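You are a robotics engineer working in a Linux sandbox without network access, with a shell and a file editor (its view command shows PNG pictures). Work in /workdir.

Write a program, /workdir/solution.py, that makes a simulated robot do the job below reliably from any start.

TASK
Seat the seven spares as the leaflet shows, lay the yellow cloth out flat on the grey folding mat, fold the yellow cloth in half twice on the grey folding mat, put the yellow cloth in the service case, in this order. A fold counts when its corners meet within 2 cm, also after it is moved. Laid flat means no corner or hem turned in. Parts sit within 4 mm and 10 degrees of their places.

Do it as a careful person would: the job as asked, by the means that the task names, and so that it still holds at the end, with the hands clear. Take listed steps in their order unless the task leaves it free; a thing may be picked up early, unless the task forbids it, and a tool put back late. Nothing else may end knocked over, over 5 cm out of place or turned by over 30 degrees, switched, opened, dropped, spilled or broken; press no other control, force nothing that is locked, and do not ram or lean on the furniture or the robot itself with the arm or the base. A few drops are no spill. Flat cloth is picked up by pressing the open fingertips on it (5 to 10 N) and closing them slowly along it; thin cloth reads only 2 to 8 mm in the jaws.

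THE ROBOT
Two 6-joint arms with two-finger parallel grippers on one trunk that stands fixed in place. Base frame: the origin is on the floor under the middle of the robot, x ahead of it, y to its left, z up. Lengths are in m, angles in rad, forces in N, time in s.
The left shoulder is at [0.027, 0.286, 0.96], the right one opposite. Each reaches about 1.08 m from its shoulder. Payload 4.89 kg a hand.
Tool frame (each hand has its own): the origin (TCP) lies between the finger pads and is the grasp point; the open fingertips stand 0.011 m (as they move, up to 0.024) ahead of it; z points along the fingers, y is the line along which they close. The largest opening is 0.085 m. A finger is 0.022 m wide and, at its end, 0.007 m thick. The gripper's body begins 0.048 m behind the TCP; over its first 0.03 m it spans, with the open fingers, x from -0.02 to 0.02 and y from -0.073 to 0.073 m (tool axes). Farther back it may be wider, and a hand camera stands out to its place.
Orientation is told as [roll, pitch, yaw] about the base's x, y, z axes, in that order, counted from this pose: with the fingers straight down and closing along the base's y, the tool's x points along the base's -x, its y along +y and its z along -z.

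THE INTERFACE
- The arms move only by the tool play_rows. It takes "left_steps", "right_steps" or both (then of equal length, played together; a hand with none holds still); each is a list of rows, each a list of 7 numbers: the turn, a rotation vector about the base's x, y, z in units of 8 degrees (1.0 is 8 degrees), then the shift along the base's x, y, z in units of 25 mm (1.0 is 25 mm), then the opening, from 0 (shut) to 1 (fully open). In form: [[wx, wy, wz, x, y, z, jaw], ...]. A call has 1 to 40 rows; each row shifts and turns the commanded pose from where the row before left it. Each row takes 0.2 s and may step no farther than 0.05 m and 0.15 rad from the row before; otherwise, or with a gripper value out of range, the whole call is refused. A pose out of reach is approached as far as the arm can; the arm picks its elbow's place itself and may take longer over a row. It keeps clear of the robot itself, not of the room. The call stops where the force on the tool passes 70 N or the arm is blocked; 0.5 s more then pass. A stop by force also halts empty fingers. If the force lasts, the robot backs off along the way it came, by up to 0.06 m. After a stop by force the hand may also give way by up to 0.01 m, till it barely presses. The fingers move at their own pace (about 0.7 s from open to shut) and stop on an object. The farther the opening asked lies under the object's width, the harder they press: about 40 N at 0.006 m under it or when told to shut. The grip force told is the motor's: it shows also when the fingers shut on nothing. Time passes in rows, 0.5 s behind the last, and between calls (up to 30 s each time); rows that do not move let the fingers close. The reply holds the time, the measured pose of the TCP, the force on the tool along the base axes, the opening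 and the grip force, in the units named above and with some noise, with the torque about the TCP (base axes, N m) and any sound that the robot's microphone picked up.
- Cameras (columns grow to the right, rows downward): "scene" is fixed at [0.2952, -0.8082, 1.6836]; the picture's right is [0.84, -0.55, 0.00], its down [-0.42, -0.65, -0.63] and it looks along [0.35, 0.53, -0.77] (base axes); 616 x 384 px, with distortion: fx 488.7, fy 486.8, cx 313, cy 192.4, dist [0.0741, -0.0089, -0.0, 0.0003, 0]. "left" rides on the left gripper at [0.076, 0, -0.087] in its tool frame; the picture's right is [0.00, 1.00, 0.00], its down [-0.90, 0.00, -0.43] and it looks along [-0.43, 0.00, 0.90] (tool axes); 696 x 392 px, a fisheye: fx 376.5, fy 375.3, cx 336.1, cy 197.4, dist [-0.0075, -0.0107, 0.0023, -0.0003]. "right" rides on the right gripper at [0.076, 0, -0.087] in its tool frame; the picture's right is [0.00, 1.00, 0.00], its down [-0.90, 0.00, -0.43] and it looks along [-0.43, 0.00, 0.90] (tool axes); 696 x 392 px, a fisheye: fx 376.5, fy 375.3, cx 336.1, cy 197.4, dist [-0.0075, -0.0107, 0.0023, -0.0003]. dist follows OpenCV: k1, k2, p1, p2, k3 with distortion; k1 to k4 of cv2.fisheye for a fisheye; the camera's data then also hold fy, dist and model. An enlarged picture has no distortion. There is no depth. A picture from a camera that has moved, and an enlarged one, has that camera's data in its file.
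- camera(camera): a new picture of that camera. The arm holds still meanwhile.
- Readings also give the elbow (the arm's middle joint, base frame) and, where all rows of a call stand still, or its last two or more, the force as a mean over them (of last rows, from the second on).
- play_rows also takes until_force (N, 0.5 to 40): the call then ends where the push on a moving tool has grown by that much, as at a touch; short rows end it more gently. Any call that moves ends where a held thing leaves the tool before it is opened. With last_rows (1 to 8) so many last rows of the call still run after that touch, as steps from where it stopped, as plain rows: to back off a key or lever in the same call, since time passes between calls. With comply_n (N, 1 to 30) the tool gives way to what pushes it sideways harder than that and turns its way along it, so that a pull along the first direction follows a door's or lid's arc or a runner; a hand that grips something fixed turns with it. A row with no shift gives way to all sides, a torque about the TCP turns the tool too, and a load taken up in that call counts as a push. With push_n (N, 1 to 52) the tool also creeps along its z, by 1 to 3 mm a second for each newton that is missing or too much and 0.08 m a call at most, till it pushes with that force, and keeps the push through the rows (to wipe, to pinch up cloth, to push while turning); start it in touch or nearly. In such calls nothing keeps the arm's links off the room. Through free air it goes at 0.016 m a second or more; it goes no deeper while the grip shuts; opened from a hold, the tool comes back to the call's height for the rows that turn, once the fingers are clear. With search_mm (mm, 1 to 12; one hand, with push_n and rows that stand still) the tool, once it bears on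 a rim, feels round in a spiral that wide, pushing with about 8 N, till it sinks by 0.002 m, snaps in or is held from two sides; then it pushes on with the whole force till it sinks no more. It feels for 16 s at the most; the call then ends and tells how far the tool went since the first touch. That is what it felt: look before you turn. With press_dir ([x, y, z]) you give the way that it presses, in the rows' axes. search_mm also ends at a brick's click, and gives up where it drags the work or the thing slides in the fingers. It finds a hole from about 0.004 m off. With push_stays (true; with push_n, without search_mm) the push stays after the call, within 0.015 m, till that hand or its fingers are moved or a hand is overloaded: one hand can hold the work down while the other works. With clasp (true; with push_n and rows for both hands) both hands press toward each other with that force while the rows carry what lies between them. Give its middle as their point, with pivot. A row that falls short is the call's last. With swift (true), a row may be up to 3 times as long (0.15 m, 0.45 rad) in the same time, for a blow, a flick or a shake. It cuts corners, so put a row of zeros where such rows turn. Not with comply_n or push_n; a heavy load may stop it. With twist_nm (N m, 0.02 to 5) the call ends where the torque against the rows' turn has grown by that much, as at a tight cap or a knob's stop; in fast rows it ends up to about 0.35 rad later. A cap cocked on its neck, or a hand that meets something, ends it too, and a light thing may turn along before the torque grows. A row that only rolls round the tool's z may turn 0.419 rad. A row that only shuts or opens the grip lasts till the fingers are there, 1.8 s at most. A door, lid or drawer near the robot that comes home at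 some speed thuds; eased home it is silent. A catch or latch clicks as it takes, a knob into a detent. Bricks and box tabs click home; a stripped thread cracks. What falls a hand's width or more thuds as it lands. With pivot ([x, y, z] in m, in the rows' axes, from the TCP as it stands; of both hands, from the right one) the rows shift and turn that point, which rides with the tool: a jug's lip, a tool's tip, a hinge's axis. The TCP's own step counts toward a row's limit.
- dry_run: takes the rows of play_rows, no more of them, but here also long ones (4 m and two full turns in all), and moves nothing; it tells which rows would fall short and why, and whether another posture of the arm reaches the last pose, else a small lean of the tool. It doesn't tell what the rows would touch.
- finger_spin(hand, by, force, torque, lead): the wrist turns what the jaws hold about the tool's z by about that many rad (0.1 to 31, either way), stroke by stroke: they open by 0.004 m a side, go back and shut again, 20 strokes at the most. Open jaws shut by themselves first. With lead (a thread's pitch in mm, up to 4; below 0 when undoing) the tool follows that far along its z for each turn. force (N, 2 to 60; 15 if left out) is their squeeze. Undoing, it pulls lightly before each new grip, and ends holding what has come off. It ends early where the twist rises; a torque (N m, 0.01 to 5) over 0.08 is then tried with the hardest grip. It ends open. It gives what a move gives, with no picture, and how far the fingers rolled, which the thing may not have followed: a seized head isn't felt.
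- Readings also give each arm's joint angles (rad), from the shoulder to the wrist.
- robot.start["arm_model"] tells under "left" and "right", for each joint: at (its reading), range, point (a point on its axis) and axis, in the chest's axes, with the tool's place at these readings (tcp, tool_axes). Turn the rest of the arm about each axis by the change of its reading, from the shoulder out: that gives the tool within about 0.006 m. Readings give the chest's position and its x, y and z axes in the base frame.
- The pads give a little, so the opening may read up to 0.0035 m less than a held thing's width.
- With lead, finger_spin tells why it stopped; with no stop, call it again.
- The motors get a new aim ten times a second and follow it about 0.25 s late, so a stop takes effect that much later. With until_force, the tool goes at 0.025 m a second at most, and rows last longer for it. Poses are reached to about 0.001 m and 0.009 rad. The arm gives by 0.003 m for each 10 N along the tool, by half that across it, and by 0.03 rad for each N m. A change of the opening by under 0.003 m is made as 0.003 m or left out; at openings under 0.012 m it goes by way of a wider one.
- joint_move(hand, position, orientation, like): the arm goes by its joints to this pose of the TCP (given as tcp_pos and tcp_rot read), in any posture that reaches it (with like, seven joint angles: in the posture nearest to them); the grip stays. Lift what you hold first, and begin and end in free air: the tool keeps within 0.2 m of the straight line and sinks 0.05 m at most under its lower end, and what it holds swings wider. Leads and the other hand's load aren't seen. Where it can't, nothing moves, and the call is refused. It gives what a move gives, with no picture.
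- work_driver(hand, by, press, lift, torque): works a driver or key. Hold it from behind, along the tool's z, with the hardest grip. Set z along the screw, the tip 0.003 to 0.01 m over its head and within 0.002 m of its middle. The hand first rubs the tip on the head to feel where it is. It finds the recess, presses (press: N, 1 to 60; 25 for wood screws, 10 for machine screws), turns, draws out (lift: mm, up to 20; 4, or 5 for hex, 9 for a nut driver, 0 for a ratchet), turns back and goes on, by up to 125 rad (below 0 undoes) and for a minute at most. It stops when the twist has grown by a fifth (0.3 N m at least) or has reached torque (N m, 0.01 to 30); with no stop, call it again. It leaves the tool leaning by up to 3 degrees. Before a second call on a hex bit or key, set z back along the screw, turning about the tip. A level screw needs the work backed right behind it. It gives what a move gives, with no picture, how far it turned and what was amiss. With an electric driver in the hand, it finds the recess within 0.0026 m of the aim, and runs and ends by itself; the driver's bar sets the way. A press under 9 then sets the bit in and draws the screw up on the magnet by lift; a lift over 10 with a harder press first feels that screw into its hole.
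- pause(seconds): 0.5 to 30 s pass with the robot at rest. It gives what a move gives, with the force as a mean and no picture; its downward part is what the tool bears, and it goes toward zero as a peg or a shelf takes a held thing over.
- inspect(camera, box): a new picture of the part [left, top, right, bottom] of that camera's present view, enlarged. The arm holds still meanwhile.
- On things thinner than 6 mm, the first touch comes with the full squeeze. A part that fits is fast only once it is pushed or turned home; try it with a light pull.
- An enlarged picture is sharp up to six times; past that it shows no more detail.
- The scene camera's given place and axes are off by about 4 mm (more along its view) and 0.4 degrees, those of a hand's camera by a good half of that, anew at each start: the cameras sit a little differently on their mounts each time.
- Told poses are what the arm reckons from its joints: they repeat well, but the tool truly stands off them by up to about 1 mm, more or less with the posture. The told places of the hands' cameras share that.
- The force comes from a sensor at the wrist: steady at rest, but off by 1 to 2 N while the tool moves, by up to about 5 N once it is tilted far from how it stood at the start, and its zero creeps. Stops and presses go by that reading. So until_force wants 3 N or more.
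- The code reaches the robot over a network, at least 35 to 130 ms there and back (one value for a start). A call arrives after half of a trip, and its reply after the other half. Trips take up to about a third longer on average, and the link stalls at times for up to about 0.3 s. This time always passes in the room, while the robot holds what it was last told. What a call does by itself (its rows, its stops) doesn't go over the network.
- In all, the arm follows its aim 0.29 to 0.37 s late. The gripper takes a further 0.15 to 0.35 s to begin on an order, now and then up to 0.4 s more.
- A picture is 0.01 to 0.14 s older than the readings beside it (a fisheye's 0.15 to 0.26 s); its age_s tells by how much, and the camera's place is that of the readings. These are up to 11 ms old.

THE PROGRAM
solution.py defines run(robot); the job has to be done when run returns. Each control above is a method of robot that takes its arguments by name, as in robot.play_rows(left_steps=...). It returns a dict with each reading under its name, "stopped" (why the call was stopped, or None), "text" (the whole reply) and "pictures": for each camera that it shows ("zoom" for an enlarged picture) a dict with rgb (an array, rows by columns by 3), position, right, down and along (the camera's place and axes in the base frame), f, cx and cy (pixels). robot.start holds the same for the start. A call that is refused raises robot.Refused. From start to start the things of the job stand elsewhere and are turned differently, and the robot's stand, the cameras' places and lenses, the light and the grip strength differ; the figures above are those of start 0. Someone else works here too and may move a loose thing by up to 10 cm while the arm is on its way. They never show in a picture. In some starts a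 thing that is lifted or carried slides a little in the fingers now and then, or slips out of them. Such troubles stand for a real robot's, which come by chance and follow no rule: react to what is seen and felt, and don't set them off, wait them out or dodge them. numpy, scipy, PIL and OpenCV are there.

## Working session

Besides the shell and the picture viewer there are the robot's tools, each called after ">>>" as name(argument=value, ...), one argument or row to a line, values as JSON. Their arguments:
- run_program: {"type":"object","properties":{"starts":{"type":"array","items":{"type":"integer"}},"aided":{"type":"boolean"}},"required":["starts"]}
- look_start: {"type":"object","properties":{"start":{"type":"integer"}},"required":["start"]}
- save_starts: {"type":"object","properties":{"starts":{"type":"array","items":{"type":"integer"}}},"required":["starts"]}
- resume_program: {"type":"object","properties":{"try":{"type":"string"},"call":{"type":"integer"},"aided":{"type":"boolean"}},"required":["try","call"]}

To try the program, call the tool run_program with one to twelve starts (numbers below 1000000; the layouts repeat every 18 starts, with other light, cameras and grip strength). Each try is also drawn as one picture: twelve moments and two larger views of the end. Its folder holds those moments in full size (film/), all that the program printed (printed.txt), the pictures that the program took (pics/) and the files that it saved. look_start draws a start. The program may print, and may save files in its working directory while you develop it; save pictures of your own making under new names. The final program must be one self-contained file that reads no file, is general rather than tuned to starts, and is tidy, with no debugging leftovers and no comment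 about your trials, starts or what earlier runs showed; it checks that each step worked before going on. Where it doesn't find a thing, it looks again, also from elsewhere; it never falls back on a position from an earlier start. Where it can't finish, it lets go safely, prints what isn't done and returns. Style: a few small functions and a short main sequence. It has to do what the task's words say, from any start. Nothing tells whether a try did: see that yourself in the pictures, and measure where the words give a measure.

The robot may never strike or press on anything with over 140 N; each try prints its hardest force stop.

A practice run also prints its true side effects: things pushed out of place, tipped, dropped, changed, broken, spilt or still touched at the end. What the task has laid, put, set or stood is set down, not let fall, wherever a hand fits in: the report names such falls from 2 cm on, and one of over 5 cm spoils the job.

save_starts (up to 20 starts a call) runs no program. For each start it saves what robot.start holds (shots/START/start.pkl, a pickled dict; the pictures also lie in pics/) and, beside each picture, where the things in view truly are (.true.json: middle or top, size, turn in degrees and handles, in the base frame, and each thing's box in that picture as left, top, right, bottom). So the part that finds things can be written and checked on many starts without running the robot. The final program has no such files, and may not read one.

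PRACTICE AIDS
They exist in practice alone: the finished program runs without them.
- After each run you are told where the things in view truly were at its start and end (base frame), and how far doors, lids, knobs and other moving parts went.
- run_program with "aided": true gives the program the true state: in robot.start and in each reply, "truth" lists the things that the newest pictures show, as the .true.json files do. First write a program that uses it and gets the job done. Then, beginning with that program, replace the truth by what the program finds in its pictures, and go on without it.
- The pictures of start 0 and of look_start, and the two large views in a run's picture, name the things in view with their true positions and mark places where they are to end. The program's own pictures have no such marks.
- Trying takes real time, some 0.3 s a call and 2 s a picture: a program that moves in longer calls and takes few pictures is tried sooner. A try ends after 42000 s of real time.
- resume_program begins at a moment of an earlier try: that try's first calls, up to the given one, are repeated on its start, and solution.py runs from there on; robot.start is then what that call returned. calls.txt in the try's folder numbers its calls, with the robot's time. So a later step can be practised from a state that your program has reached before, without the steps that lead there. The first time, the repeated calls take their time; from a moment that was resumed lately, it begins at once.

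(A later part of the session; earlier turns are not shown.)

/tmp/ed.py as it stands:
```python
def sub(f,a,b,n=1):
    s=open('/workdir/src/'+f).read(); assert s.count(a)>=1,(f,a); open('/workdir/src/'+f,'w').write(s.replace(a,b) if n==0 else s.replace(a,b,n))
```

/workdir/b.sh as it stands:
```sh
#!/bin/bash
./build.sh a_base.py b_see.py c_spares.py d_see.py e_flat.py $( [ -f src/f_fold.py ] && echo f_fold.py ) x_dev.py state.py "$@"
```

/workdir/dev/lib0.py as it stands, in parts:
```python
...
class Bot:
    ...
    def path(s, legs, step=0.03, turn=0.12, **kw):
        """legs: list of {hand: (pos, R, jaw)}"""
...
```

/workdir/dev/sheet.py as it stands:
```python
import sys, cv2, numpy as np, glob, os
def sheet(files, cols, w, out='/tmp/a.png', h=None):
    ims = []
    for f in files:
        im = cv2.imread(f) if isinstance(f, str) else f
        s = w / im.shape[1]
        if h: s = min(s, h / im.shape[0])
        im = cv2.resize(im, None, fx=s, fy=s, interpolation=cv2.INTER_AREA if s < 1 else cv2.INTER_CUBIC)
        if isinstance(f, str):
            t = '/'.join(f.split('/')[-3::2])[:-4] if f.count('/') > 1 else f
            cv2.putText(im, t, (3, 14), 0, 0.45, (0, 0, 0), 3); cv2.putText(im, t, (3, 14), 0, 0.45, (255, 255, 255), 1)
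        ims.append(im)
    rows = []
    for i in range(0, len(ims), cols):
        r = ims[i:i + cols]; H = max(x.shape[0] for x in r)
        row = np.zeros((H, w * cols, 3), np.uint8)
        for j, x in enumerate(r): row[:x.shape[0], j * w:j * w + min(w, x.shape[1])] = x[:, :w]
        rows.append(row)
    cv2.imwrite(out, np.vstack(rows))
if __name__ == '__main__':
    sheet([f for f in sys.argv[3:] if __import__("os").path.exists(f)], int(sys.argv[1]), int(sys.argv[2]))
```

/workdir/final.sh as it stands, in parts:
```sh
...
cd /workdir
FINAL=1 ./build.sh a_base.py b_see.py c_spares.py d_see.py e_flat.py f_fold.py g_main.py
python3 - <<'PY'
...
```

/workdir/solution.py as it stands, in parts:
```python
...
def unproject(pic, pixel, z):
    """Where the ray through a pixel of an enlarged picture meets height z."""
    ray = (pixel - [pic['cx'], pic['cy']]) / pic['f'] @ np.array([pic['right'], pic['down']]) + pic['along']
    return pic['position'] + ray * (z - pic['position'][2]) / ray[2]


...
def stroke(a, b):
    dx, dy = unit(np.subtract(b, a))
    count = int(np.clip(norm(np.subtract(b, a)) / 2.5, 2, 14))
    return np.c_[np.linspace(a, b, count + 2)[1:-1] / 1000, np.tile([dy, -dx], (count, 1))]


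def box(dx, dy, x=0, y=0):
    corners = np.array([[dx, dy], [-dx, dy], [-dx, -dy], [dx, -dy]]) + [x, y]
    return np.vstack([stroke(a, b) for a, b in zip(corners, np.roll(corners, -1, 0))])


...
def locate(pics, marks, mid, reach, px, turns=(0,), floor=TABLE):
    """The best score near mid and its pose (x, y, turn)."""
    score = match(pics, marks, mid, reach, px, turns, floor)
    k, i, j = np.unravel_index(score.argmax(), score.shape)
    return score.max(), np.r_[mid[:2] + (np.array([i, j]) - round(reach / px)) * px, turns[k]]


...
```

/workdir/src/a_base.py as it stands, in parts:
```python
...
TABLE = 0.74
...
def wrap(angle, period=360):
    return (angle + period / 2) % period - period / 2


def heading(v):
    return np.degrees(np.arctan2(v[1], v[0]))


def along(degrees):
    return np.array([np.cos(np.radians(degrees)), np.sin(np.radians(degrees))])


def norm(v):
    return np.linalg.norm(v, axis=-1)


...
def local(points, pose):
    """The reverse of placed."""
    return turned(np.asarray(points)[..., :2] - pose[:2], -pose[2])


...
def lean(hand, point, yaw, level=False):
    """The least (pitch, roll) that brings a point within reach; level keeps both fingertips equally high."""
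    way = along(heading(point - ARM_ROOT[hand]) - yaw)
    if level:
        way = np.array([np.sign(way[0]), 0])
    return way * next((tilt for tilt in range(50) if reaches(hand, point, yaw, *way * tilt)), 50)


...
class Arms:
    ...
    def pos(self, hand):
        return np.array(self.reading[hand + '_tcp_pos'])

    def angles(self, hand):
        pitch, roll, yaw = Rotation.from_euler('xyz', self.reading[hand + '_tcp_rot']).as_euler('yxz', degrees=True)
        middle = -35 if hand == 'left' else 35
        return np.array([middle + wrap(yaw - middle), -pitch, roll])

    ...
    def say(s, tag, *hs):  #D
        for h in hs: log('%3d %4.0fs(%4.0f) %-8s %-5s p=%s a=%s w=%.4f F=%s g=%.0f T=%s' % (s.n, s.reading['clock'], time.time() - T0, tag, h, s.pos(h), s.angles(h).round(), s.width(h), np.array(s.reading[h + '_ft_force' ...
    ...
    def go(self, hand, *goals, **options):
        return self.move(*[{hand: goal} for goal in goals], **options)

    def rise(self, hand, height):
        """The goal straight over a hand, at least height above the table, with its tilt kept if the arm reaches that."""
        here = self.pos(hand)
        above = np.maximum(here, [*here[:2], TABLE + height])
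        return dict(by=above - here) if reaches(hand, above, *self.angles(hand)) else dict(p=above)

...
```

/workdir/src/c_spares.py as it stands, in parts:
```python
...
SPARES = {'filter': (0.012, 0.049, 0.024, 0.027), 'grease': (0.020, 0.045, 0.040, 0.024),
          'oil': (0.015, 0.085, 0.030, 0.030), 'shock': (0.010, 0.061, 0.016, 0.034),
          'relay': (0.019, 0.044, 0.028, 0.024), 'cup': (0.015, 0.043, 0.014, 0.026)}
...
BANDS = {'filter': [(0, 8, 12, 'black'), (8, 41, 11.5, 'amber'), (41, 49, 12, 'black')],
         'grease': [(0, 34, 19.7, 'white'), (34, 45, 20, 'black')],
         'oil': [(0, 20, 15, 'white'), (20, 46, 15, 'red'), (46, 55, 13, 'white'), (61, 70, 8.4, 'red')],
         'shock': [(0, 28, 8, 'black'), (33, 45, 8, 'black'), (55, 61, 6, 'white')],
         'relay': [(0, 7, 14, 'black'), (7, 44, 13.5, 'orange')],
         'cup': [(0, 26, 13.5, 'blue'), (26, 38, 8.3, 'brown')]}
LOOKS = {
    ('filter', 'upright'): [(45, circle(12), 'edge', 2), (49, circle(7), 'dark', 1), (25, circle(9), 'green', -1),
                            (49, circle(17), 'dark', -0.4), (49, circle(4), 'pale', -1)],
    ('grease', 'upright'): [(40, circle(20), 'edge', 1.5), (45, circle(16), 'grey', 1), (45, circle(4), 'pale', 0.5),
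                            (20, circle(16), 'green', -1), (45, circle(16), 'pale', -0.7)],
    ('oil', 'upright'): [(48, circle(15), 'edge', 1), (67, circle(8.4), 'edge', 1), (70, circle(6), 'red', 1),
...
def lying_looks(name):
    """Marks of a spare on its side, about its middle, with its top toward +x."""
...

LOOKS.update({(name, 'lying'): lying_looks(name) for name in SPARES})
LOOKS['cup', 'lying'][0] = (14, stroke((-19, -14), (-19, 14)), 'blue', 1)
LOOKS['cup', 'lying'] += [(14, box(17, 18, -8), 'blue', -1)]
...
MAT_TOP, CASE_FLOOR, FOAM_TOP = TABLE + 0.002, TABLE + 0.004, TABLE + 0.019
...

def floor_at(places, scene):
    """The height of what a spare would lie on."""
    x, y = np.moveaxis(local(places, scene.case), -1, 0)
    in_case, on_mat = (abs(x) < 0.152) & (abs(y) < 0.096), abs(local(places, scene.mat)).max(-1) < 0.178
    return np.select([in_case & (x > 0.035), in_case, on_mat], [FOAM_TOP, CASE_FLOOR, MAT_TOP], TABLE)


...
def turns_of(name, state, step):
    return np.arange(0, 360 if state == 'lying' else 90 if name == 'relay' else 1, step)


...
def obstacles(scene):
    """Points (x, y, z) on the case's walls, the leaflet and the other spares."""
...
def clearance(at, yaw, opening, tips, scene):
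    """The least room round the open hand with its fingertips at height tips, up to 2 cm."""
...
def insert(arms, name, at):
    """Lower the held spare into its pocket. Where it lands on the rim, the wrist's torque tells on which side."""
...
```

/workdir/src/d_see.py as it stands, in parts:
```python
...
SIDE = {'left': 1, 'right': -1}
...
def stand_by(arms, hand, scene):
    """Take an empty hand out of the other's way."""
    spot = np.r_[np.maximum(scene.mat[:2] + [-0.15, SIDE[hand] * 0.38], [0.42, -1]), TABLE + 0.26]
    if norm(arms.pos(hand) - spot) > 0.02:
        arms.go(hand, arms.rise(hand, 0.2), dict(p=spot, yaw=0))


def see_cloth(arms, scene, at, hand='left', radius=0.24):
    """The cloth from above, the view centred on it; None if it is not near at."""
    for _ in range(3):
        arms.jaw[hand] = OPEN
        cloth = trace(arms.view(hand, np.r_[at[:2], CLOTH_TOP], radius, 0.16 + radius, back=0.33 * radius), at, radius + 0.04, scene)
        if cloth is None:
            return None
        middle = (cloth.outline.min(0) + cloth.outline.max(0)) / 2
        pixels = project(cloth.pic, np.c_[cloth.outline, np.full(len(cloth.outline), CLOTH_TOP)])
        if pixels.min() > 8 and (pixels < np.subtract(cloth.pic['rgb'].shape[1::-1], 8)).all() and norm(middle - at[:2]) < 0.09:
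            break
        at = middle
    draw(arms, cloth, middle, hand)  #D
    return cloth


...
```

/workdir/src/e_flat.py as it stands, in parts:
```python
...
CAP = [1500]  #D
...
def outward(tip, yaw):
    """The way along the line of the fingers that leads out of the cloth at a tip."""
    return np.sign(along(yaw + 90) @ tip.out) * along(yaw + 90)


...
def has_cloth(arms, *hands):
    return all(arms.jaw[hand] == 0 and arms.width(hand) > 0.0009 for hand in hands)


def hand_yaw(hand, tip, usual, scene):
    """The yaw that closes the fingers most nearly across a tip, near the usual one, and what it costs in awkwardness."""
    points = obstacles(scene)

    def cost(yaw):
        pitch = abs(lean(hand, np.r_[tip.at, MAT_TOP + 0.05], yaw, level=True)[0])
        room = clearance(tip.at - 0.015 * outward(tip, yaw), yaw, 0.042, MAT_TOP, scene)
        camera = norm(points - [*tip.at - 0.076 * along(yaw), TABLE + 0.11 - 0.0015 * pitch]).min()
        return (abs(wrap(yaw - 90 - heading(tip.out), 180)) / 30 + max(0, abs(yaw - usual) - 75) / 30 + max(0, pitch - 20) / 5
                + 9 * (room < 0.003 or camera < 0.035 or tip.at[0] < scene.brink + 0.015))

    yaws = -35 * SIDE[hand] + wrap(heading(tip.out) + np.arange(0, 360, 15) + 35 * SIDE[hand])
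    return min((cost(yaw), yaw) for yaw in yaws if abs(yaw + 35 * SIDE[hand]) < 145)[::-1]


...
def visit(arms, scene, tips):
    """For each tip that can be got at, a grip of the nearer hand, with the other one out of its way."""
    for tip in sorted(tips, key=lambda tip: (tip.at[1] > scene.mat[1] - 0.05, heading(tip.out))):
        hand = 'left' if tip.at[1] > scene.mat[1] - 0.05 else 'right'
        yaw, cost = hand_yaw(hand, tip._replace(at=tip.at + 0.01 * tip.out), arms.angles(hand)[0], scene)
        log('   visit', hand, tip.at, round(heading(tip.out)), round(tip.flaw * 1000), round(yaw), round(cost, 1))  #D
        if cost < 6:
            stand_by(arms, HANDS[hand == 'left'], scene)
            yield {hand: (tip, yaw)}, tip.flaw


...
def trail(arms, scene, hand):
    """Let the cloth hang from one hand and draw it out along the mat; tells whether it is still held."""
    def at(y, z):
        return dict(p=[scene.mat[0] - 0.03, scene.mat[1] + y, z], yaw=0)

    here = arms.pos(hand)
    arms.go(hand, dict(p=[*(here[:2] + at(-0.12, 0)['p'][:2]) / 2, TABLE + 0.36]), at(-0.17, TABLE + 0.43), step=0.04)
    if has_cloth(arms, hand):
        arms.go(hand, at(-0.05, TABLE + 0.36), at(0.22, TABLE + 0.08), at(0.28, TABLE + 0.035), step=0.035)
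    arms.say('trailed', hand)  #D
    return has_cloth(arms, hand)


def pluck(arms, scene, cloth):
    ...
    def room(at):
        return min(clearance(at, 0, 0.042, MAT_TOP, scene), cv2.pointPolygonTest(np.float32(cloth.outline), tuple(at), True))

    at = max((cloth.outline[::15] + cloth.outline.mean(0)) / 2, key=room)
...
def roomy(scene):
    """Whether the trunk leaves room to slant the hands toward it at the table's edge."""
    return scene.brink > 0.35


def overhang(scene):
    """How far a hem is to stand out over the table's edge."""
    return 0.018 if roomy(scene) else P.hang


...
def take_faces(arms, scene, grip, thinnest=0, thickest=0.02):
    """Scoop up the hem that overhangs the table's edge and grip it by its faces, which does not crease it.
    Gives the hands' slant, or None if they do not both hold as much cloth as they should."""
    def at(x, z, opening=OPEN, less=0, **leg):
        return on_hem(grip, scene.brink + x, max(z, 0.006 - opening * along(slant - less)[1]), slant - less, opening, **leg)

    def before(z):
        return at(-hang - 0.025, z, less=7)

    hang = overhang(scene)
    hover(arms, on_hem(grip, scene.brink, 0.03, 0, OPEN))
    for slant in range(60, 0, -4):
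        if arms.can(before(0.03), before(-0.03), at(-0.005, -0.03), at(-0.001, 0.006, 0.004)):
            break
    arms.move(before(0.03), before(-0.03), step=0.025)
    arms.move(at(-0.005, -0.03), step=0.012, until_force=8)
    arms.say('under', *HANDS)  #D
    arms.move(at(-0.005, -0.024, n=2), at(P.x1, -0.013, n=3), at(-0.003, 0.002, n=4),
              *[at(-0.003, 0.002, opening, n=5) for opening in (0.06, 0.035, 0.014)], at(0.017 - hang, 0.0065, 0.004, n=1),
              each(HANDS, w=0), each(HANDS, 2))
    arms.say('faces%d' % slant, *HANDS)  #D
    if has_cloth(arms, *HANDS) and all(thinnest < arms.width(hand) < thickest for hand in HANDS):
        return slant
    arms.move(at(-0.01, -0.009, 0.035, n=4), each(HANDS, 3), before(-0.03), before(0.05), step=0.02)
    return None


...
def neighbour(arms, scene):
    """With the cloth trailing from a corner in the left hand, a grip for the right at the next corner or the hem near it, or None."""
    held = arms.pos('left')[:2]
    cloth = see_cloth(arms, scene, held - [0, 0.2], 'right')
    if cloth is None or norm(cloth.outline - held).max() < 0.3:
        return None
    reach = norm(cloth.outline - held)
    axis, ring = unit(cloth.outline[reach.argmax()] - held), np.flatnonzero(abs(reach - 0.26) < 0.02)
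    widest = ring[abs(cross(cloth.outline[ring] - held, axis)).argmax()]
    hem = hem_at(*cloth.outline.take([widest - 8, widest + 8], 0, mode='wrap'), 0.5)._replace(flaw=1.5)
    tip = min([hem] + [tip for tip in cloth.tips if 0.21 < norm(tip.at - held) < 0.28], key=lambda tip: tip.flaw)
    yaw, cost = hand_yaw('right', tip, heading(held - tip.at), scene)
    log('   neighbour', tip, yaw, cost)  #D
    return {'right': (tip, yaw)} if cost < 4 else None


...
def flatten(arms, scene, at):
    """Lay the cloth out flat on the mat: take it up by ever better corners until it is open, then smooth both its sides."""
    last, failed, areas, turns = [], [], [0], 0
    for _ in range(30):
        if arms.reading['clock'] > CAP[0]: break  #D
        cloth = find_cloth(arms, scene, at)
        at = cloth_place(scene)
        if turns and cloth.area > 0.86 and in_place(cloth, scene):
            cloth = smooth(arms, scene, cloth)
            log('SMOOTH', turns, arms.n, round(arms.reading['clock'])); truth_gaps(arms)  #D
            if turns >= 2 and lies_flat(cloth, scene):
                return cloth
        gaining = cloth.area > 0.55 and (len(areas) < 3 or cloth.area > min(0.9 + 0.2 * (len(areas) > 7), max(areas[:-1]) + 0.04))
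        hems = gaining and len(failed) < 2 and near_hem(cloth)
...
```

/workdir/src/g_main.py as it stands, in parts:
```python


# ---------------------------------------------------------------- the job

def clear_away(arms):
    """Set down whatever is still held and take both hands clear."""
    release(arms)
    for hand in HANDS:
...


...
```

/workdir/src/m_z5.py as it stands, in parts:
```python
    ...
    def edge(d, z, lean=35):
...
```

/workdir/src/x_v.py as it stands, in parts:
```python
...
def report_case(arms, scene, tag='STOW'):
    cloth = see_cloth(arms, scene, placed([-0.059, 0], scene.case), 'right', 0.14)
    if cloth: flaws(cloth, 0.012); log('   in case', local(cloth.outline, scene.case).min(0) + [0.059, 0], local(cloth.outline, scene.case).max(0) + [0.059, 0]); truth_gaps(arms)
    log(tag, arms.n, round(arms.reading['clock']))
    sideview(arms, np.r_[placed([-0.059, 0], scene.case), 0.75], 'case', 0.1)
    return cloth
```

```bash
cd /workdir; cat src/b_see.py; cat src/x_dev.py; ls runs/148_start189/pics | tail -30; sed -n 120,150p runs/148_start189/calls.txt
```

```text
# ---------------------------------------------------------------- pictures

def trued(pic, mount, tint=1):
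    """The picture with its camera's place and axes corrected by mount (a turn and a shift), and its colours by tint."""
    frame = np.array([pic['right'], pic['down'], pic['along']]).T
    right, down, ahead = (frame @ Rotation.from_rotvec(mount[:3]).as_matrix()).T
    return dict(pic, rgb=pic['rgb'] * np.float32(tint), right=right, down=down, along=ahead, position=pic['position'] + frame @ mount[3:])


def project(pic, points):
    frame = np.array([pic['right'], pic['down'], pic['along']]).T
    x, y, z = np.moveaxis((np.asarray(points, float) - pic['position']) @ frame, -1, 0)
    if pic.get('model') == 'fisheye':
        r = np.hypot(x, y) + 1e-12
        angle = np.arctan2(r, z)
        scale = angle * np.polyval([*pic['dist'][::-1], 1], angle ** 2) / r
    else:
        scale = 1 / np.maximum(z, 1e-6)
    return np.stack([pic['cx'] + pic['f'] * x * scale, pic['cy'] + pic.get('fy', pic['f']) * y * scale], -1)


def unproject(pic, pixel, z):
    """Where the ray through a pixel of an enlarged picture meets height z."""
    ray = (pixel - [pic['cx'], pic['cy']]) / pic['f'] @ np.array([pic['right'], pic['down']]) + pic['along']
    return pic['position'] + ray * (z - pic['position'][2]) / ray[2]


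def sample(pic, places, z):
    """The colours at a grid of places (x, y) at height z, NaN where unseen."""
    u, v = np.moveaxis(project(pic, np.dstack([places, np.full(places.shape[:2], z)])), -1, 0).astype(np.float32)
    return cv2.remap(pic['rgb'].astype(np.float32), u, v, cv2.INTER_LINEAR, borderValue=(np.nan,) * 3)


def grid(mid, half, px):
    """Places px apart round mid: rows along x, columns along y."""
    n = round(half / px)
    return mid[:2] + np.dstack(np.mgrid[-n:n + 1, -n:n + 1]) * px


def blur(image, sigma):
    return cv2.GaussianBlur(image, (0, 0), sigma)


def paint(image, colour):
    """How surely each pixel has a colour, from 0 to 1."""
    red, green, blue = np.moveaxis(np.log(image + 12), -1, 0)
    a, b = red - green, blue - green
    grey = (0.2 - abs(a), 0.2 - abs(b), (a + b) / 2 + 0.13)
    margins = {'green': (-0.05 - a, -0.04 - b, a + 0.7), 'red': (a - 1.1,), 'blue': (-0.5 - a, b - 0.05),
               'orange': (a - 0.08, 1 - a, -0.35 - b), 'brown': (a - 0.05, -0.25 - b),
               'amber': (a - 0.05, 0.6 - a, -0.85 - b), 'yellow': (a + 0.12, -0.04 - a - b / 3, -0.6 - b),
               'pale': (0.18 - abs(a), b + 0.45, green - 5), 'grey': grey, 'dark': (*grey, 5.2 - green),
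               'white': ((green - 5.22) / 6, 0.25 - abs(a)), 'black': ((4.5 - np.maximum(red, green)) / 18,)}[colour]
    return np.nan_to_num(np.clip(0.5 + 12 * np.min(margins, 0), 0, 1))


def edges(image):
    """Edge directions as complex numbers of twice their angle, about 1 long on a clear edge."""
    dx, dy = np.nan_to_num(np.gradient(np.atleast_3d(blur(np.log(image + 25), 1)), axis=(0, 1)))
    field = ((dx + 1j * dy) ** 2).sum(-1)
    return field / (2.5 * blur(abs(field), 3) + 0.002)


def foam_only(image):
    """One channel in which the foam's top stands out from both the dark walls and the orange floors of its pockets."""
    shade = image[..., 2:] - 0.55 * image[..., :1]
    return 100 * np.clip(shade / np.median(np.r_[shade[shade > 8], 25]), 0.4, 1.3)


def circle(radius, x=0, y=0):
    """Outlines are given in mm and kept as rows of (x, y, normal) in m."""
    out = along(np.arange(0, 360, 7.5)).T
    return np.c_[([x, y] + radius * out) / 1000, out]


def stroke(a, b):
    dx, dy = unit(np.subtract(b, a))
    count = int(np.clip(norm(np.subtract(b, a)) / 2.5, 2, 14))
    return np.c_[np.linspace(a, b, count + 2)[1:-1] / 1000, np.tile([dy, -dx], (count, 1))]


def box(dx, dy, x=0, y=0):
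    corners = np.array([[dx, dy], [-dx, dy], [-dx, -dy], [dx, -dy]]) + [x, y]
    return np.vstack([stroke(a, b) for a, b in zip(corners, np.roll(corners, -1, 0))])


def match(pics, marks, mid, reach, px, turns=(0,), floor=TABLE):
    """Scores for every turn and place near mid. A mark is (mm above floor, outline, 'edge', 'rim' or colour, weight)."""
    pad = int(max(norm(shape[:, :2]).max() for _, shape, _, _ in marks) / px) + 2
    half = round(reach / px)
    size = 2 * half + 1
    score, seen = np.zeros((len(turns), size, size), np.float32), np.zeros((size, size))
    for pic in pics:
        maps = {z: sample(pic, grid(mid, (half + pad) * px, px), floor + z / 1000) for z in {mark[0] for mark in marks}}
        fields = {}
        for z, shape, cue, weight in marks:
            if (z, cue) not in fields:
                image = foam_only(maps[z]) if cue == 'rim' else maps[z]
                fields[z, cue] = edges(image) if cue in ('edge', 'rim') else paint(image, cue)
            field = fields[z, cue]
            for k, turn in enumerate(turns):
                cells = np.rint(turned(shape[:, :2], turn) / px).astype(int) + pad
                ways = (turned(shape[:, 2:], turn) @ [1, -1j]) ** 2 if np.iscomplexobj(field) else np.ones(len(shape))
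                for (i, j), way in zip(cells, (ways * weight / len(shape)).tolist()):
                    score[k] += (field[i:i + size, j:j + size] * way).real
        seen += ~np.isnan(maps[z][pad:-pad, pad:-pad, 0])
    return score / np.maximum(seen, min(2, len(pics))) / sum(max(mark[3], 0) for mark in marks)


def locate(pics, marks, mid, reach, px, turns=(0,), floor=TABLE):
    """The best score near mid and its pose (x, y, turn)."""
    score = match(pics, marks, mid, reach, px, turns, floor)
    k, i, j = np.unravel_index(score.argmax(), score.shape)
    return score.max(), np.r_[mid[:2] + (np.array([i, j]) - round(reach / px)) * px, turns[k]]


def calibrate(pics, landmarks, pose, px):
    """How a camera truly sits on its hand, from a thing's landmarks (mark, place on it) in several views."""
    sightings = []
    for pic in pics:
        for mark, spot in landmarks:
            score, at = locate([pic], [mark], placed(spot, pose), 50 * px, px, (pose[2],))
            z = TABLE + mark[0] / 1000
            if score > 0.3:
                sightings.append((pic, project(pic, [*at[:2], z]), z, spot))

    def misses(x):
        seen = [unproject(trued(pic, x[:6]), pixel, z)[:2] - placed(spot, x[6:]) for pic, pixel, z, spot in sightings]
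        return np.r_[np.ravel(seen) / 0.0003, x[:3] / 0.004, x[3:6] / 0.0025]

    fit = least_squares(misses, np.r_[np.zeros(6), pose], loss='soft_l1', x_scale='jac')
    log('   calib', len(sightings), np.degrees(fit.x[:3]), fit.x[3:6] * 1000, fit.x[6:], np.median(abs(fit.fun)) * 0.3)  #D
    return fit.x[:6], fit.x[6:]


def truth_cloth(arms, hand='left'):
    r = arms.robot.camera(camera='scene'); arms.n += 1; arms.truth = r.get('truth')
    t = arms.thing('yellow cloth')[0]
    return np.array(t['own_corners']), t['lies_open']


def square(C):
    m = C.mean(0)
    return {k: C[np.argmax((C - m)[:, :2] @ v)] for k, v in dict(nl=(-1, 1), nr=(-1, -1), fl=(1, 1), fr=(1, -1)).items()}


def snap(arms, hand, at, r, tag):
    pic = arms.look(hand, at, r)
    cv2.imwrite('sv_%03d_%s.jpg' % (arms.n, tag), pic['rgb'][::-1, ::-1, ::-1].clip(0, 255).astype(np.uint8))
    t = arms.thing('yellow cloth')
    if t: log('   snap', arms.n, tag, t[0]['lies_open'], t[0]['own_corners'])


def observe(arms, hand, at, yaw, dist=0.16, height=0.09, pitch=40):
    arms.go(hand, dict(p=[*(at[:2] - along(yaw) * dist), TABLE + height + 0.08], yaw=yaw, tilt=(pitch, 0), w=OPEN), dict(by=[0, 0, -0.08]))


def topview(arms, mat, tag, side=True):
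    arms.move({'right': dict(p=[mat[0] - 0.15, mat[1] - 0.36, 1.0], yaw=0), 'left': dict(w=OPEN, by=[0, 0, 0.1])})
    pic = arms.view('left', np.r_[mat[:2], MAT_TOP], 0.23, 0.36, 0, back=0.06)
    im = np.nan_to_num(sample(pic, grid(mat, 0.2, 0.0005), 0.744)).astype(np.uint8)[..., ::-1].copy()
    t = arms.thing('yellow cloth')[0]; C = np.array(t['own_corners'])
    for j, c in enumerate(C):
        q = ((c[:2] - mat[:2]) / 0.0005 + 400)[::-1].astype(int); cv2.circle(im, tuple(q), 4, (0, 0, 255), -1); cv2.putText(im, '%d' % round((c[2] - 0.743) * 1000), tuple(q + [6, -6]), 0, 0.8, (255, 0, 0), 2)
    cv2.imwrite('sv_%03d_%s.jpg' % (arms.n, tag), im)
    pickle.dump((pic, t, mat), open('sv_%03d_%s.pkl' % (arms.n, tag), 'wb'))
    log('   top', arms.n, tag, t['lies_open'], C.tolist(), 'sides', norm(C - np.roll(C, 1, 0)).round(3), 'diag', norm(C - np.roll(C, 2, 0))[:2].round(3))
    if side: sideview(arms, np.r_[C.mean(0)[:2], 0.75], tag)
    return C


def sideview(arms, p, tag, r=0.17):
    sc = arms.lens.get('scene')
    if sc is None: sc = arms.lens['scene'] = arms.robot.camera(camera='scene')['pictures']['scene']; arms.n += 1
    uv = project(sc, p); s = r / norm(p - sc['position']) * sc['f']
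    b = np.clip([uv[0] - s * 1.2, uv[1] - s * 1.2, uv[0] + s * 1.2, uv[1] + s * 1.2], 0, [616, 384, 616, 384])
    r = arms.robot.inspect(camera='scene', box=[int(v) for v in b]); arms.n += 1; arms.truth = r.get('truth')
    cv2.imwrite('sv_%03d_%s_s.jpg' % (arms.n, tag), r['pictures']['zoom']['rgb'][..., ::-1])
    log('   side', arms.n, tag, [t['own_corners'] for t in arms.thing('yellow cloth')])
MAT_TOP = TABLE + 0.002


def resumed(robot, state):
    arms = Arms(robot)
    mat, leaflet, case, mount = state
    arms.mount = {h: np.array(m) for h, m in mount.items()}
    return arms, SimpleNamespace(mat=np.array(mat), brink=mat[0] - 0.218, leaflet=np.array(leaflet), case=np.array(case), loose=[], filled=7)
264_zoom.json
264_zoom.png
267_zoom.json
267_zoom.png
270_zoom.json
270_zoom.png
273_zoom.json
273_zoom.png
277_zoom.json
277_zoom.png
280_zoom.json
280_zoom.png
283_zoom.json
283_zoom.png
286_zoom.json
286_zoom.png
289_zoom.json
289_zoom.png
293_zoom.json
293_zoom.png
296_zoom.json
296_zoom.png
299_zoom.json
299_zoom.png
302_zoom.json
302_zoom.png
305_zoom.json
305_zoom.png
309_zoom.json
309_zoom.png
120 176.9 s pause
121 177.0 s inspect
122 180.5 s play_rows
123 181.6 s pause
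124 181.6 s inspect
125 185.2 s play_rows
126 186.3 s pause
127 186.3 s inspect
128 188.5 s play_rows
129 190.0 s play_rows
130 191.2 s play_rows
131 193.5 s play_rows
132 194.8 s play_rows
133 196.5 s play_rows
134 198.2 s play_rows
135 199.3 s pause
136 199.4 s inspect
137 202.4 s play_rows
138 203.4 s pause
139 203.5 s inspect
140 205.8 s play_rows
141 206.8 s pause
142 206.9 s inspect
143 209.2 s play_rows
144 210.3 s pause
145 210.3 s inspect
146 215.0 s play_rows
147 216.1 s pause
148 216.1 s inspect
149 219.7 s play_rows
150 220.7 s pause
```

```bash
cd /workdir; cat /tmp/ed.py; cat > /tmp/e1.py <<'E'
import sys; sys.path.insert(0,'/tmp')
from ed import sub
sub('c_spares.py', '''def floor_at(places, scene):
    """The height of what a spare would lie on."""
    x, y = np.moveaxis(local(places, scene.case), -1, 0)
    in_case, on_mat = (abs(x) < 0.152) & (abs(y) < 0.096), abs(local(places, scene.mat)).max(-1) < 0.178
    return np.select([in_case & (x > 0.035), in_case, on_mat], [FOAM_TOP, CASE_FLOOR, MAT_TOP], TABLE)
''', '''def off_mat(places, scene):
    """How far places lie outside the mat's edge."""
    return abs(local(places, scene.mat)).max(-1) - 0.178


def floor_at(places, scene):
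    """The height of what a spare would lie on."""
    x, y = np.moveaxis(local(places, scene.case), -1, 0)
    in_case = (abs(x) < 0.152) & (abs(y) < 0.096)
    return np.select([in_case & (x > 0.035), in_case, off_mat(places, scene) < 0], [FOAM_TOP, CASE_FLOOR, MAT_TOP], TABLE)
''')
sub('e_flat.py', '''def hand_yaw(hand, tip, usual, scene):
    """The yaw that closes the fingers most nearly across a tip, near the usual one, and what it costs in awkwardness."""
    points = obstacles(scene)

    def cost(yaw):
        pitch = abs(lean(hand, np.r_[tip.at, MAT_TOP + 0.05], yaw, level=True)[0])
        room = clearance(tip.at - 0.015 * outward(tip, yaw), yaw, 0.042, MAT_TOP, scene)
        camera = norm(points - [*tip.at - 0.076 * along(yaw), TABLE + 0.11 - 0.0015 * pitch]).min()
        return (abs(wrap(yaw - 90 - heading(tip.out), 180)) / 30 + max(0, abs(yaw - usual) - 75) / 30 + max(0, pitch - 20) / 5
                + 9 * (room < 0.003 or camera < 0.035 or tip.at[0] < scene.brink + 0.015))
''', '''def hand_yaw(hand, tip, usual, scene, beyond=0):
    """The yaw that closes the fingers most nearly across a tip, near the usual one, and what it costs in awkwardness.
    The hand needs room, also a little beyond the tip, and no finger may be drawn against the mat's edge."""
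    points, at = obstacles(scene), tip.at + beyond * tip.out

    def cost(yaw):
        out, pitch = outward(tip, yaw), abs(lean(hand, np.r_[at, MAT_TOP + 0.05], yaw, level=True)[0])
        room = clearance(at - 0.015 * out, yaw, 0.042, MAT_TOP, scene)
        camera = norm(points - [*at - 0.076 * along(yaw), TABLE + 0.11 - 0.0015 * pitch]).min()
        snags = off_mat(tip.at + 0.007 * out, scene) > 0 and off_mat(tip.at - 0.03 * out, scene) < 0.01
        return (abs(wrap(yaw - 90 - heading(tip.out), 180)) / 30 + max(0, abs(yaw - usual) - 75) / 30 + max(0, pitch - 20) / 5
                + 9 * (room < 0.003 or camera < 0.035 or snags or at[0] < scene.brink + 0.015))
''')
sub('e_flat.py', "hand_yaw(hand, tip._replace(at=tip.at + 0.01 * tip.out), arms.angles(hand)[0], scene)", "hand_yaw(hand, tip, arms.angles(hand)[0], scene, 0.01)")
sub('e_flat.py', '''        return min(clearance(at, 0, 0.042, MAT_TOP, scene), cv2.pointPolygonTest(np.float32(cloth.outline), tuple(at), True))
''', '''        inside = cv2.pointPolygonTest(np.float32(cloth.outline), tuple(at), True)
        return min(clearance(at, 0, 0.042, MAT_TOP, scene), inside, abs(off_mat(at, scene)) - 0.025)
''')
sub('e_flat.py', '''    if has_cloth(arms, hand):
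        arms.go(hand, at(-0.05, TABLE + 0.36), at(0.22, TABLE + 0.08), at(0.28, TABLE + 0.035), step=0.035)
    arms.say('trailed', hand)  #D
    return has_cloth(arms, hand)
''', '''    if has_cloth(arms, hand):
        arms.go(hand, at(-0.05, TABLE + 0.36), at(0.22, TABLE + 0.08), at(0.28, TABLE + 0.035), step=0.035)
    arms.say('trailed', hand)  #D
    return has_cloth(arms, hand) and arms.pos(hand)[1] > scene.mat[1] + 0.26
''')
sub('e_flat.py', '''    cloth = see_cloth(arms, scene, held - [0, 0.2], 'right')
''', '''    cloth = see_cloth(arms, scene, held - [0, 0.2], 'right', 1)
''')
sub('d_see.py', '''def see_cloth(arms, scene, at, hand='left', radius=0.24):
    """The cloth from above, the view centred on it; None if it is not near at."""
    for _ in range(3):
''', '''def see_cloth(arms, scene, at, hand, views=3, radius=0.24):
    """The cloth from above, in further views centred on it if need be; None if it is not near at."""
    for _ in range(views):
''')
sub('d_see.py', '''    if norm(arms.pos(hand) - spot) > 0.02:
        arms.go(hand, arms.rise(hand, 0.2), dict(p=spot, yaw=0))
''', '''    for detour in [], [dict(by=[0, 0, 0.06]), dict(by=[0, SIDE[hand] * 0.15, 0])]:
        if norm(arms.pos(hand) - spot) > 0.02:
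            arms.go(hand, arms.rise(hand, 0.2), *detour, dict(p=spot, yaw=0))
''')
sub('e_flat.py', "return 0.018 if roomy(scene) else P.hang", "return 0.018 if roomy(scene) else 0.016")
sub('e_flat.py', "at(P.x1, -0.013, n=3)", "at(-0.0025 - hang / 4, -0.013, n=3)")
sub('e_flat.py', "        if arms.reading['clock'] > CAP[0]: break  #D\n", "        if arms.reading['clock'] > CAP[0]: break  #D\n")
sub('x_v.py', "'right', 0.14)", "'right', 3, 0.14)")
E
python3 /tmp/e1.py; grep -n "see_cloth" src/[a-g]_*.py src/x_dev.py src/x_v.py; python3 dev/sheet.py 3 600 runs/148_start189/pics/1{36,39,42,45,48,51}_zoom.png
```

```text
def sub(f,a,b,n=1):
    s=open('/workdir/src/'+f).read(); assert s.count(a)>=1,(f,a); open('/workdir/src/'+f,'w').write(s.replace(a,b) if n==0 else s.replace(a,b,n))
src/d_see.py:64:def see_cloth(arms, scene, at, hand, views=3, radius=0.24):
src/d_see.py:86:        cloth = see_cloth(arms, scene, place, hand)
src/e_flat.py:436:    cloth = see_cloth(arms, scene, held - [0, 0.2], 'right', 1)
src/x_v.py:19:    cloth = see_cloth(arms, scene, placed([-0.059, 0], scene.case), 'right', 3, 0.14)
```

View /tmp/a.png

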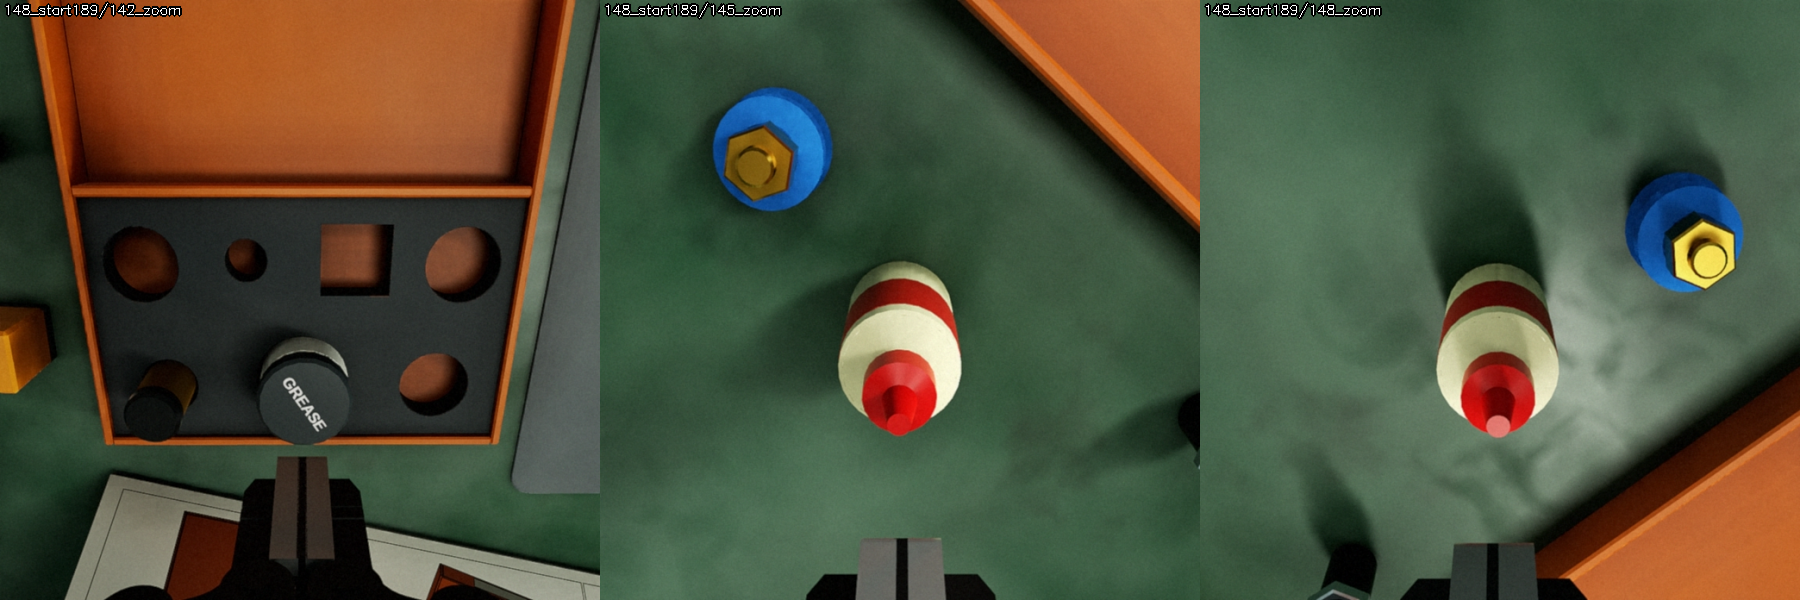

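```bash
cd /workdir; sed -n 149,185p runs/148_start189/calls.txt | tr '\n' ';'; ls runs/148_start189/pics | grep png | sed -n '38,60p' | tr '\n' ' '; python3 dev/sheet.py 3 600 $(ls runs/148_start189/pics/*.png | awk -F'[/_]' '$5>152' | head -6)
```

```text
149 219.7 s play_rows;150 220.7 s pause;151 220.9 s inspect;152 225.1 s play_rows;153 226.2 s pause;154 226.2 s inspect;155 229.7 s play_rows;156 230.8 s pause;157 230.8 s inspect;158 234.3 s play_rows;159 235.4 s pause;160 235.4 s inspect;161 237.3 s play_rows;162 238.7 s play_rows;163 240.4 s play_rows;164 241.9 s play_rows;165 242.9 s pause;166 243.0 s inspect;167 245.9 s play_rows;168 247.0 s pause;169 247.0 s inspect;170 249.4 s play_rows;171 250.4 s pause;172 250.5 s inspect;173 252.8 s play_rows;174 253.8 s pause;175 253.9 s inspect;176 258.6 s play_rows;177 259.6 s pause;178 259.6 s inspect;179 263.2 s play_rows;180 264.2 s pause;181 264.3 s inspect;182 267.7 s play_rows;183 268.8 s pause;184 268.8 s inspect;185 271.2 s play_rows;168_zoom.png 172_zoom.png 175_zoom.png 179_zoom.png 182_zoom.png 185_zoom.png 189_zoom.png 195_zoom.png 199_zoom.png 202_zoom.png 205_zoom.png 208_zoom.png 212_zoom.png 215_zoom.png 221_zoom.png 225_zoom.png 228_zoom.png 231_zoom.png 235_zoom.png 238_zoom.png 241_zoom.png 244_zoom.png 248_zoom.png 
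```

View /tmp/a.png

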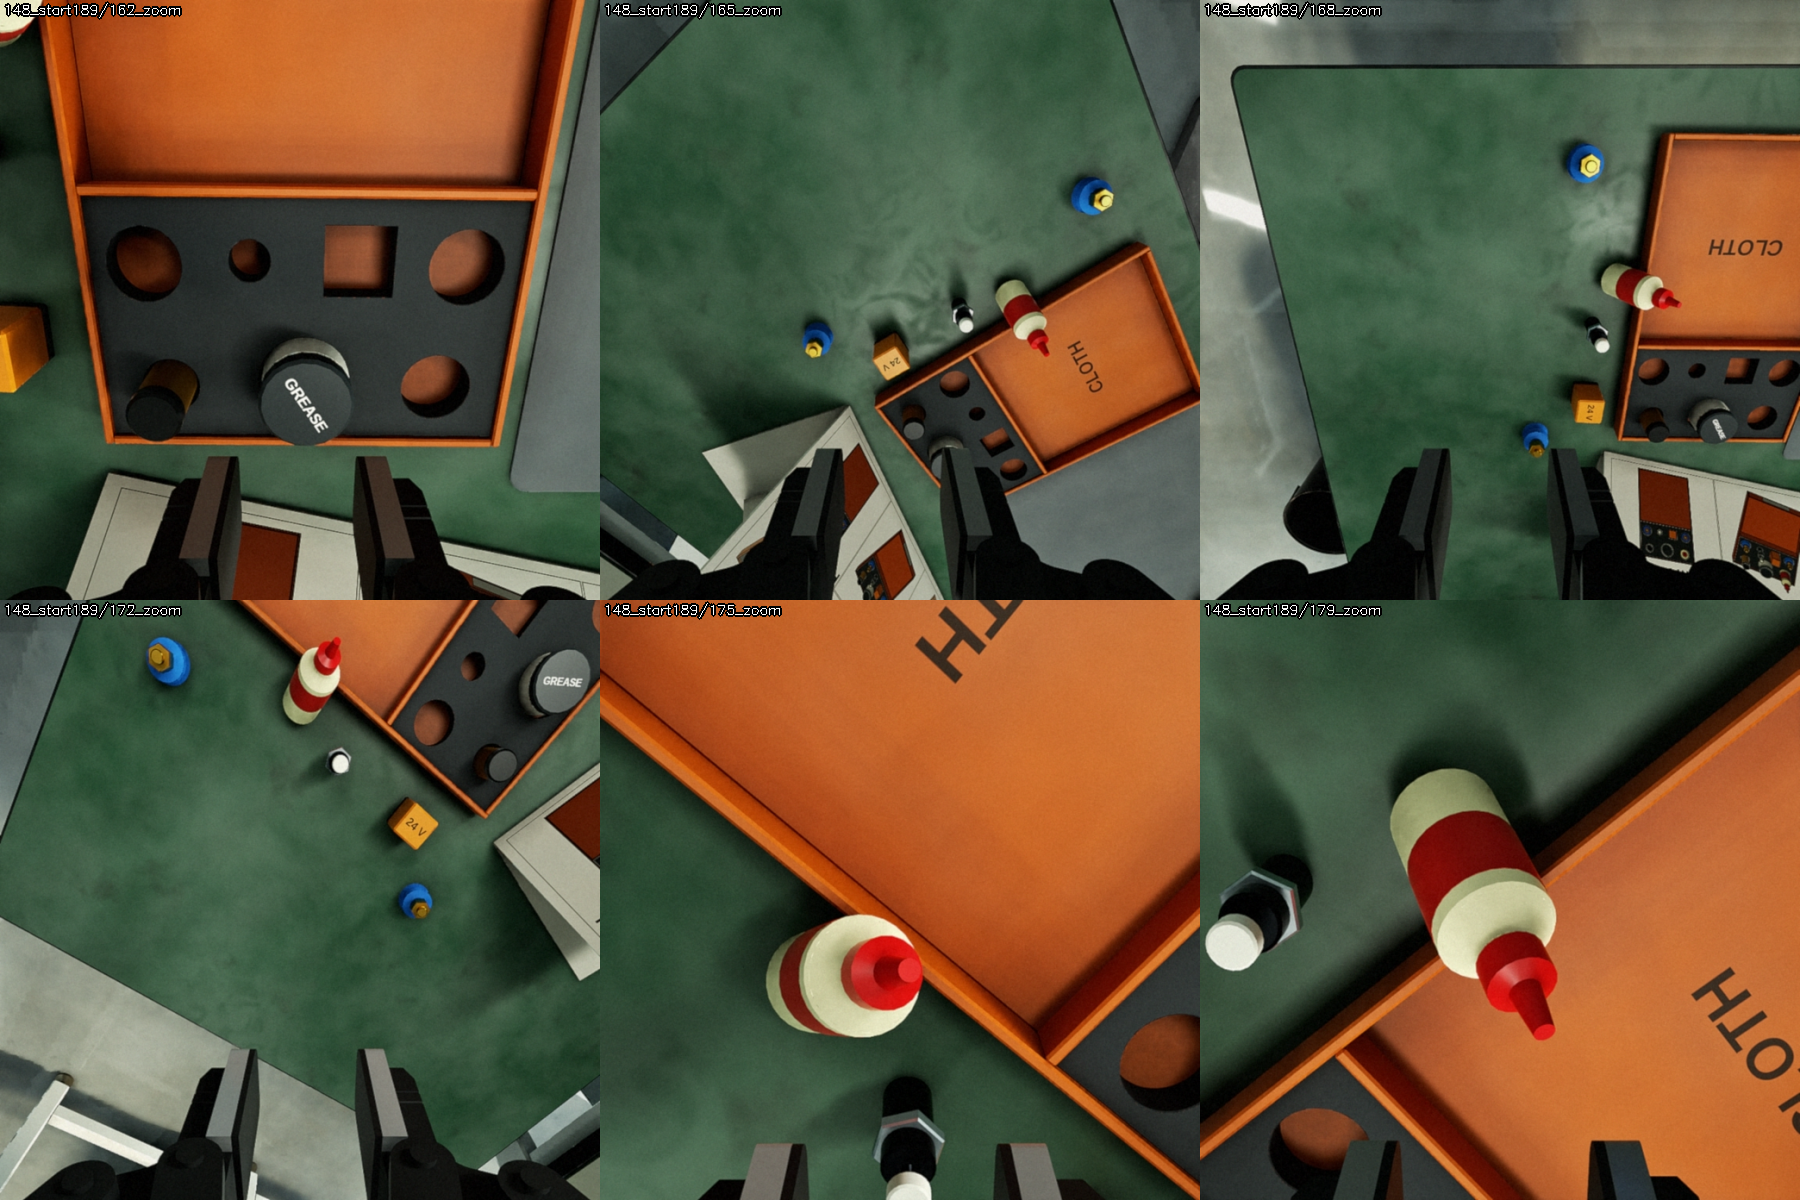

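```bash
cd /workdir; cat > /tmp/e2.py <<'E'
import sys; sys.path.insert(0,'/tmp')
from ed import sub
sub('c_spares.py', '''LOOKS.update({(name, 'lying'): lying_looks(name) for name in SPARES})
''', '''def leaning_height(name, slope):
    """The height of the middle of a spare that rests on one end, its top rising by slope."""
    cos, sin = along(slope)
    return BANDS[name][0 if slope > 0 else -1][2] / 1000 * cos + SPARES[name][1] / 2 * abs(sin)


def leaning_looks(name, slope):
    """Marks of a spare that leans on something, about its middle, with its top toward +x."""
    (cos, sin), marks = along(slope), []
    for a, b, r, colour in BANDS[name]:
        half, x, z = (b - a) / 2 * cos, *[0, 1000 * leaning_height(name, slope)] + ((a + b) / 2 - SPARES[name][1] * 500) * along(slope)
        sides = [np.vstack([stroke((x - half, y), (x + half, y)) for y in (-out, out)]) for out in (r, r + 5)]
        marks += [(z, sides[0], 'edge', (b - a) / 20), (z + r * cos, box(0.5 * half, 0.5 * r, x - r * sin), colour, 1), (z, sides[1], colour, -0.4)]
    return marks


LOOKS.update({(name, 'lying'): lying_looks(name) for name in SPARES})
''')
E
python3 /tmp/e2.py; ./b.sh g_main.py; cat > dev/lean.py <<'E'
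import sys,glob,json,time; sys.path.insert(0,'/workdir')
from solution import *
import solution
from PIL import Image
from multiprocessing import Pool
def load(f):
    d=json.load(open(f[:-4]+'.json')); d={k:(np.array(v) if isinstance(v,list) else v) for k,v in d.items()}
    d['rgb']=np.array(Image.open(f).convert('RGB')).astype(np.float32); return d
fs=sorted(glob.glob(sys.argv[1]+'/pics/*_zoom.png'))
P=[(f,json.load(open(f[:-4]+'.json'))) for f in fs]
pairs=[(a[0],b[0]) for a,b in zip(P,P[1:]) if abs(a[1]['position'][2]-0.997)<0.004 and abs(b[1]['position'][2]-0.997)<0.004 and abs(wrap(heading(b[1]['right'])-heading(a[1]['right']))-100)<3]
def job(p):
    pics=[load(f) for f in p]; at=unproject(pics[0], np.array(pics[0]['rgb'].shape[1::-1])/2, 0.77)
    usual=max((locate(pics,m,at,0.03,0.001,turns_of(*k,10))[0],k) for k,m in LOOKS.items())
    t=time.time(); out=[]
    for name in SPARES:
        s,pose,slope=max(((*locate(pics,leaning_looks(name,sl),at,0.04,0.001,np.arange(0,360,10)),sl) for sl in (-25,25,45,65)),key=lambda f:f[0])
        out.append('%s %.2f'%(name,s)+(' %s %d'%(pose.round(3),slope) if s>0.5 else ''))
    return p[0][-12:-9],at[:2].round(3),'%.2f'%usual[0],usual[1],out,round((time.time()-t)/6,2)
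with Pool(8) as pool:
    for r in pool.map(job,pairs): print(*r)
E
python3 dev/lean.py runs/148_start189
```

```text
1788 solution.py
077 [ 0.528 -0.453] 0.70 ('filter', 'upright') ['filter 0.47', 'grease 0.37', 'oil 0.26', 'shock 0.39', 'relay 0.44', 'cup 0.51 [  0.538  -0.413 250.   ] 65'] 1.5
114 [ 0.721 -0.569] 0.49 ('grease', 'upright') ['filter 0.39', 'grease 0.40', 'oil 0.23', 'shock 0.38', 'relay 0.44', 'cup 0.31'] 1.5
145 [ 0.589 -0.411] 0.70 ('oil', 'upright') ['filter 0.40', 'grease 0.32', 'oil 0.38', 'shock 0.46', 'relay 0.41', 'cup 0.50 [  0.549  -0.406 350.   ] 65'] 1.52
175 [ 0.641 -0.33 ] 0.51 ('oil', 'upright') ['filter 0.45', 'grease 0.44', 'oil 0.51 [  0.644  -0.345 100.   ] 65', 'shock 0.55 [  0.671  -0.35  180.   ] 45', 'relay 0.59 [ 0.677 -0.329 90.   ] 65', 'cup 0.42'] 1.52
182 [ 0.634 -0.337] 0.49 ('oil', 'upright') ['filter 0.45', 'grease 0.46', 'oil 0.45', 'shock 0.52 [  0.671  -0.349 180.   ] 45', 'relay 0.45', 'cup 0.41'] 1.51
208 [ 0.634 -0.329] 0.47 ('oil', 'upright') ['filter 0.44', 'grease 0.43', 'oil 0.48', 'shock 0.55 [  0.669  -0.348 180.   ] 45', 'relay 0.46', 'cup 0.44'] 1.52
254 [ 0.634 -0.36 ] 0.45 ('oil', 'upright') ['filter 0.44', 'grease 0.45', 'oil 0.54 [ 0.642 -0.347 90.   ] 45', 'shock 0.54 [  0.668  -0.347 180.   ] 45', 'relay 0.52 [ 0.674 -0.326 90.   ] 65', 'cup 0.43'] 1.51
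261 [ 0.633 -0.33 ] 0.45 ('oil', 'upright') ['filter 0.44', 'grease 0.45', 'oil 0.50 [ 0.643 -0.348 90.   ] 45', 'shock 0.56 [  0.67   -0.348 180.   ] 45', 'relay 0.44', 'cup 0.42'] 1.52
277 [ 0.635 -0.319] 0.44 ('oil', 'upright') ['filter 0.44', 'grease 0.40', 'oil 0.49', 'shock 0.54 [  0.669  -0.348 180.   ] 45', 'relay 0.48', 'cup 0.40'] 0.34
```

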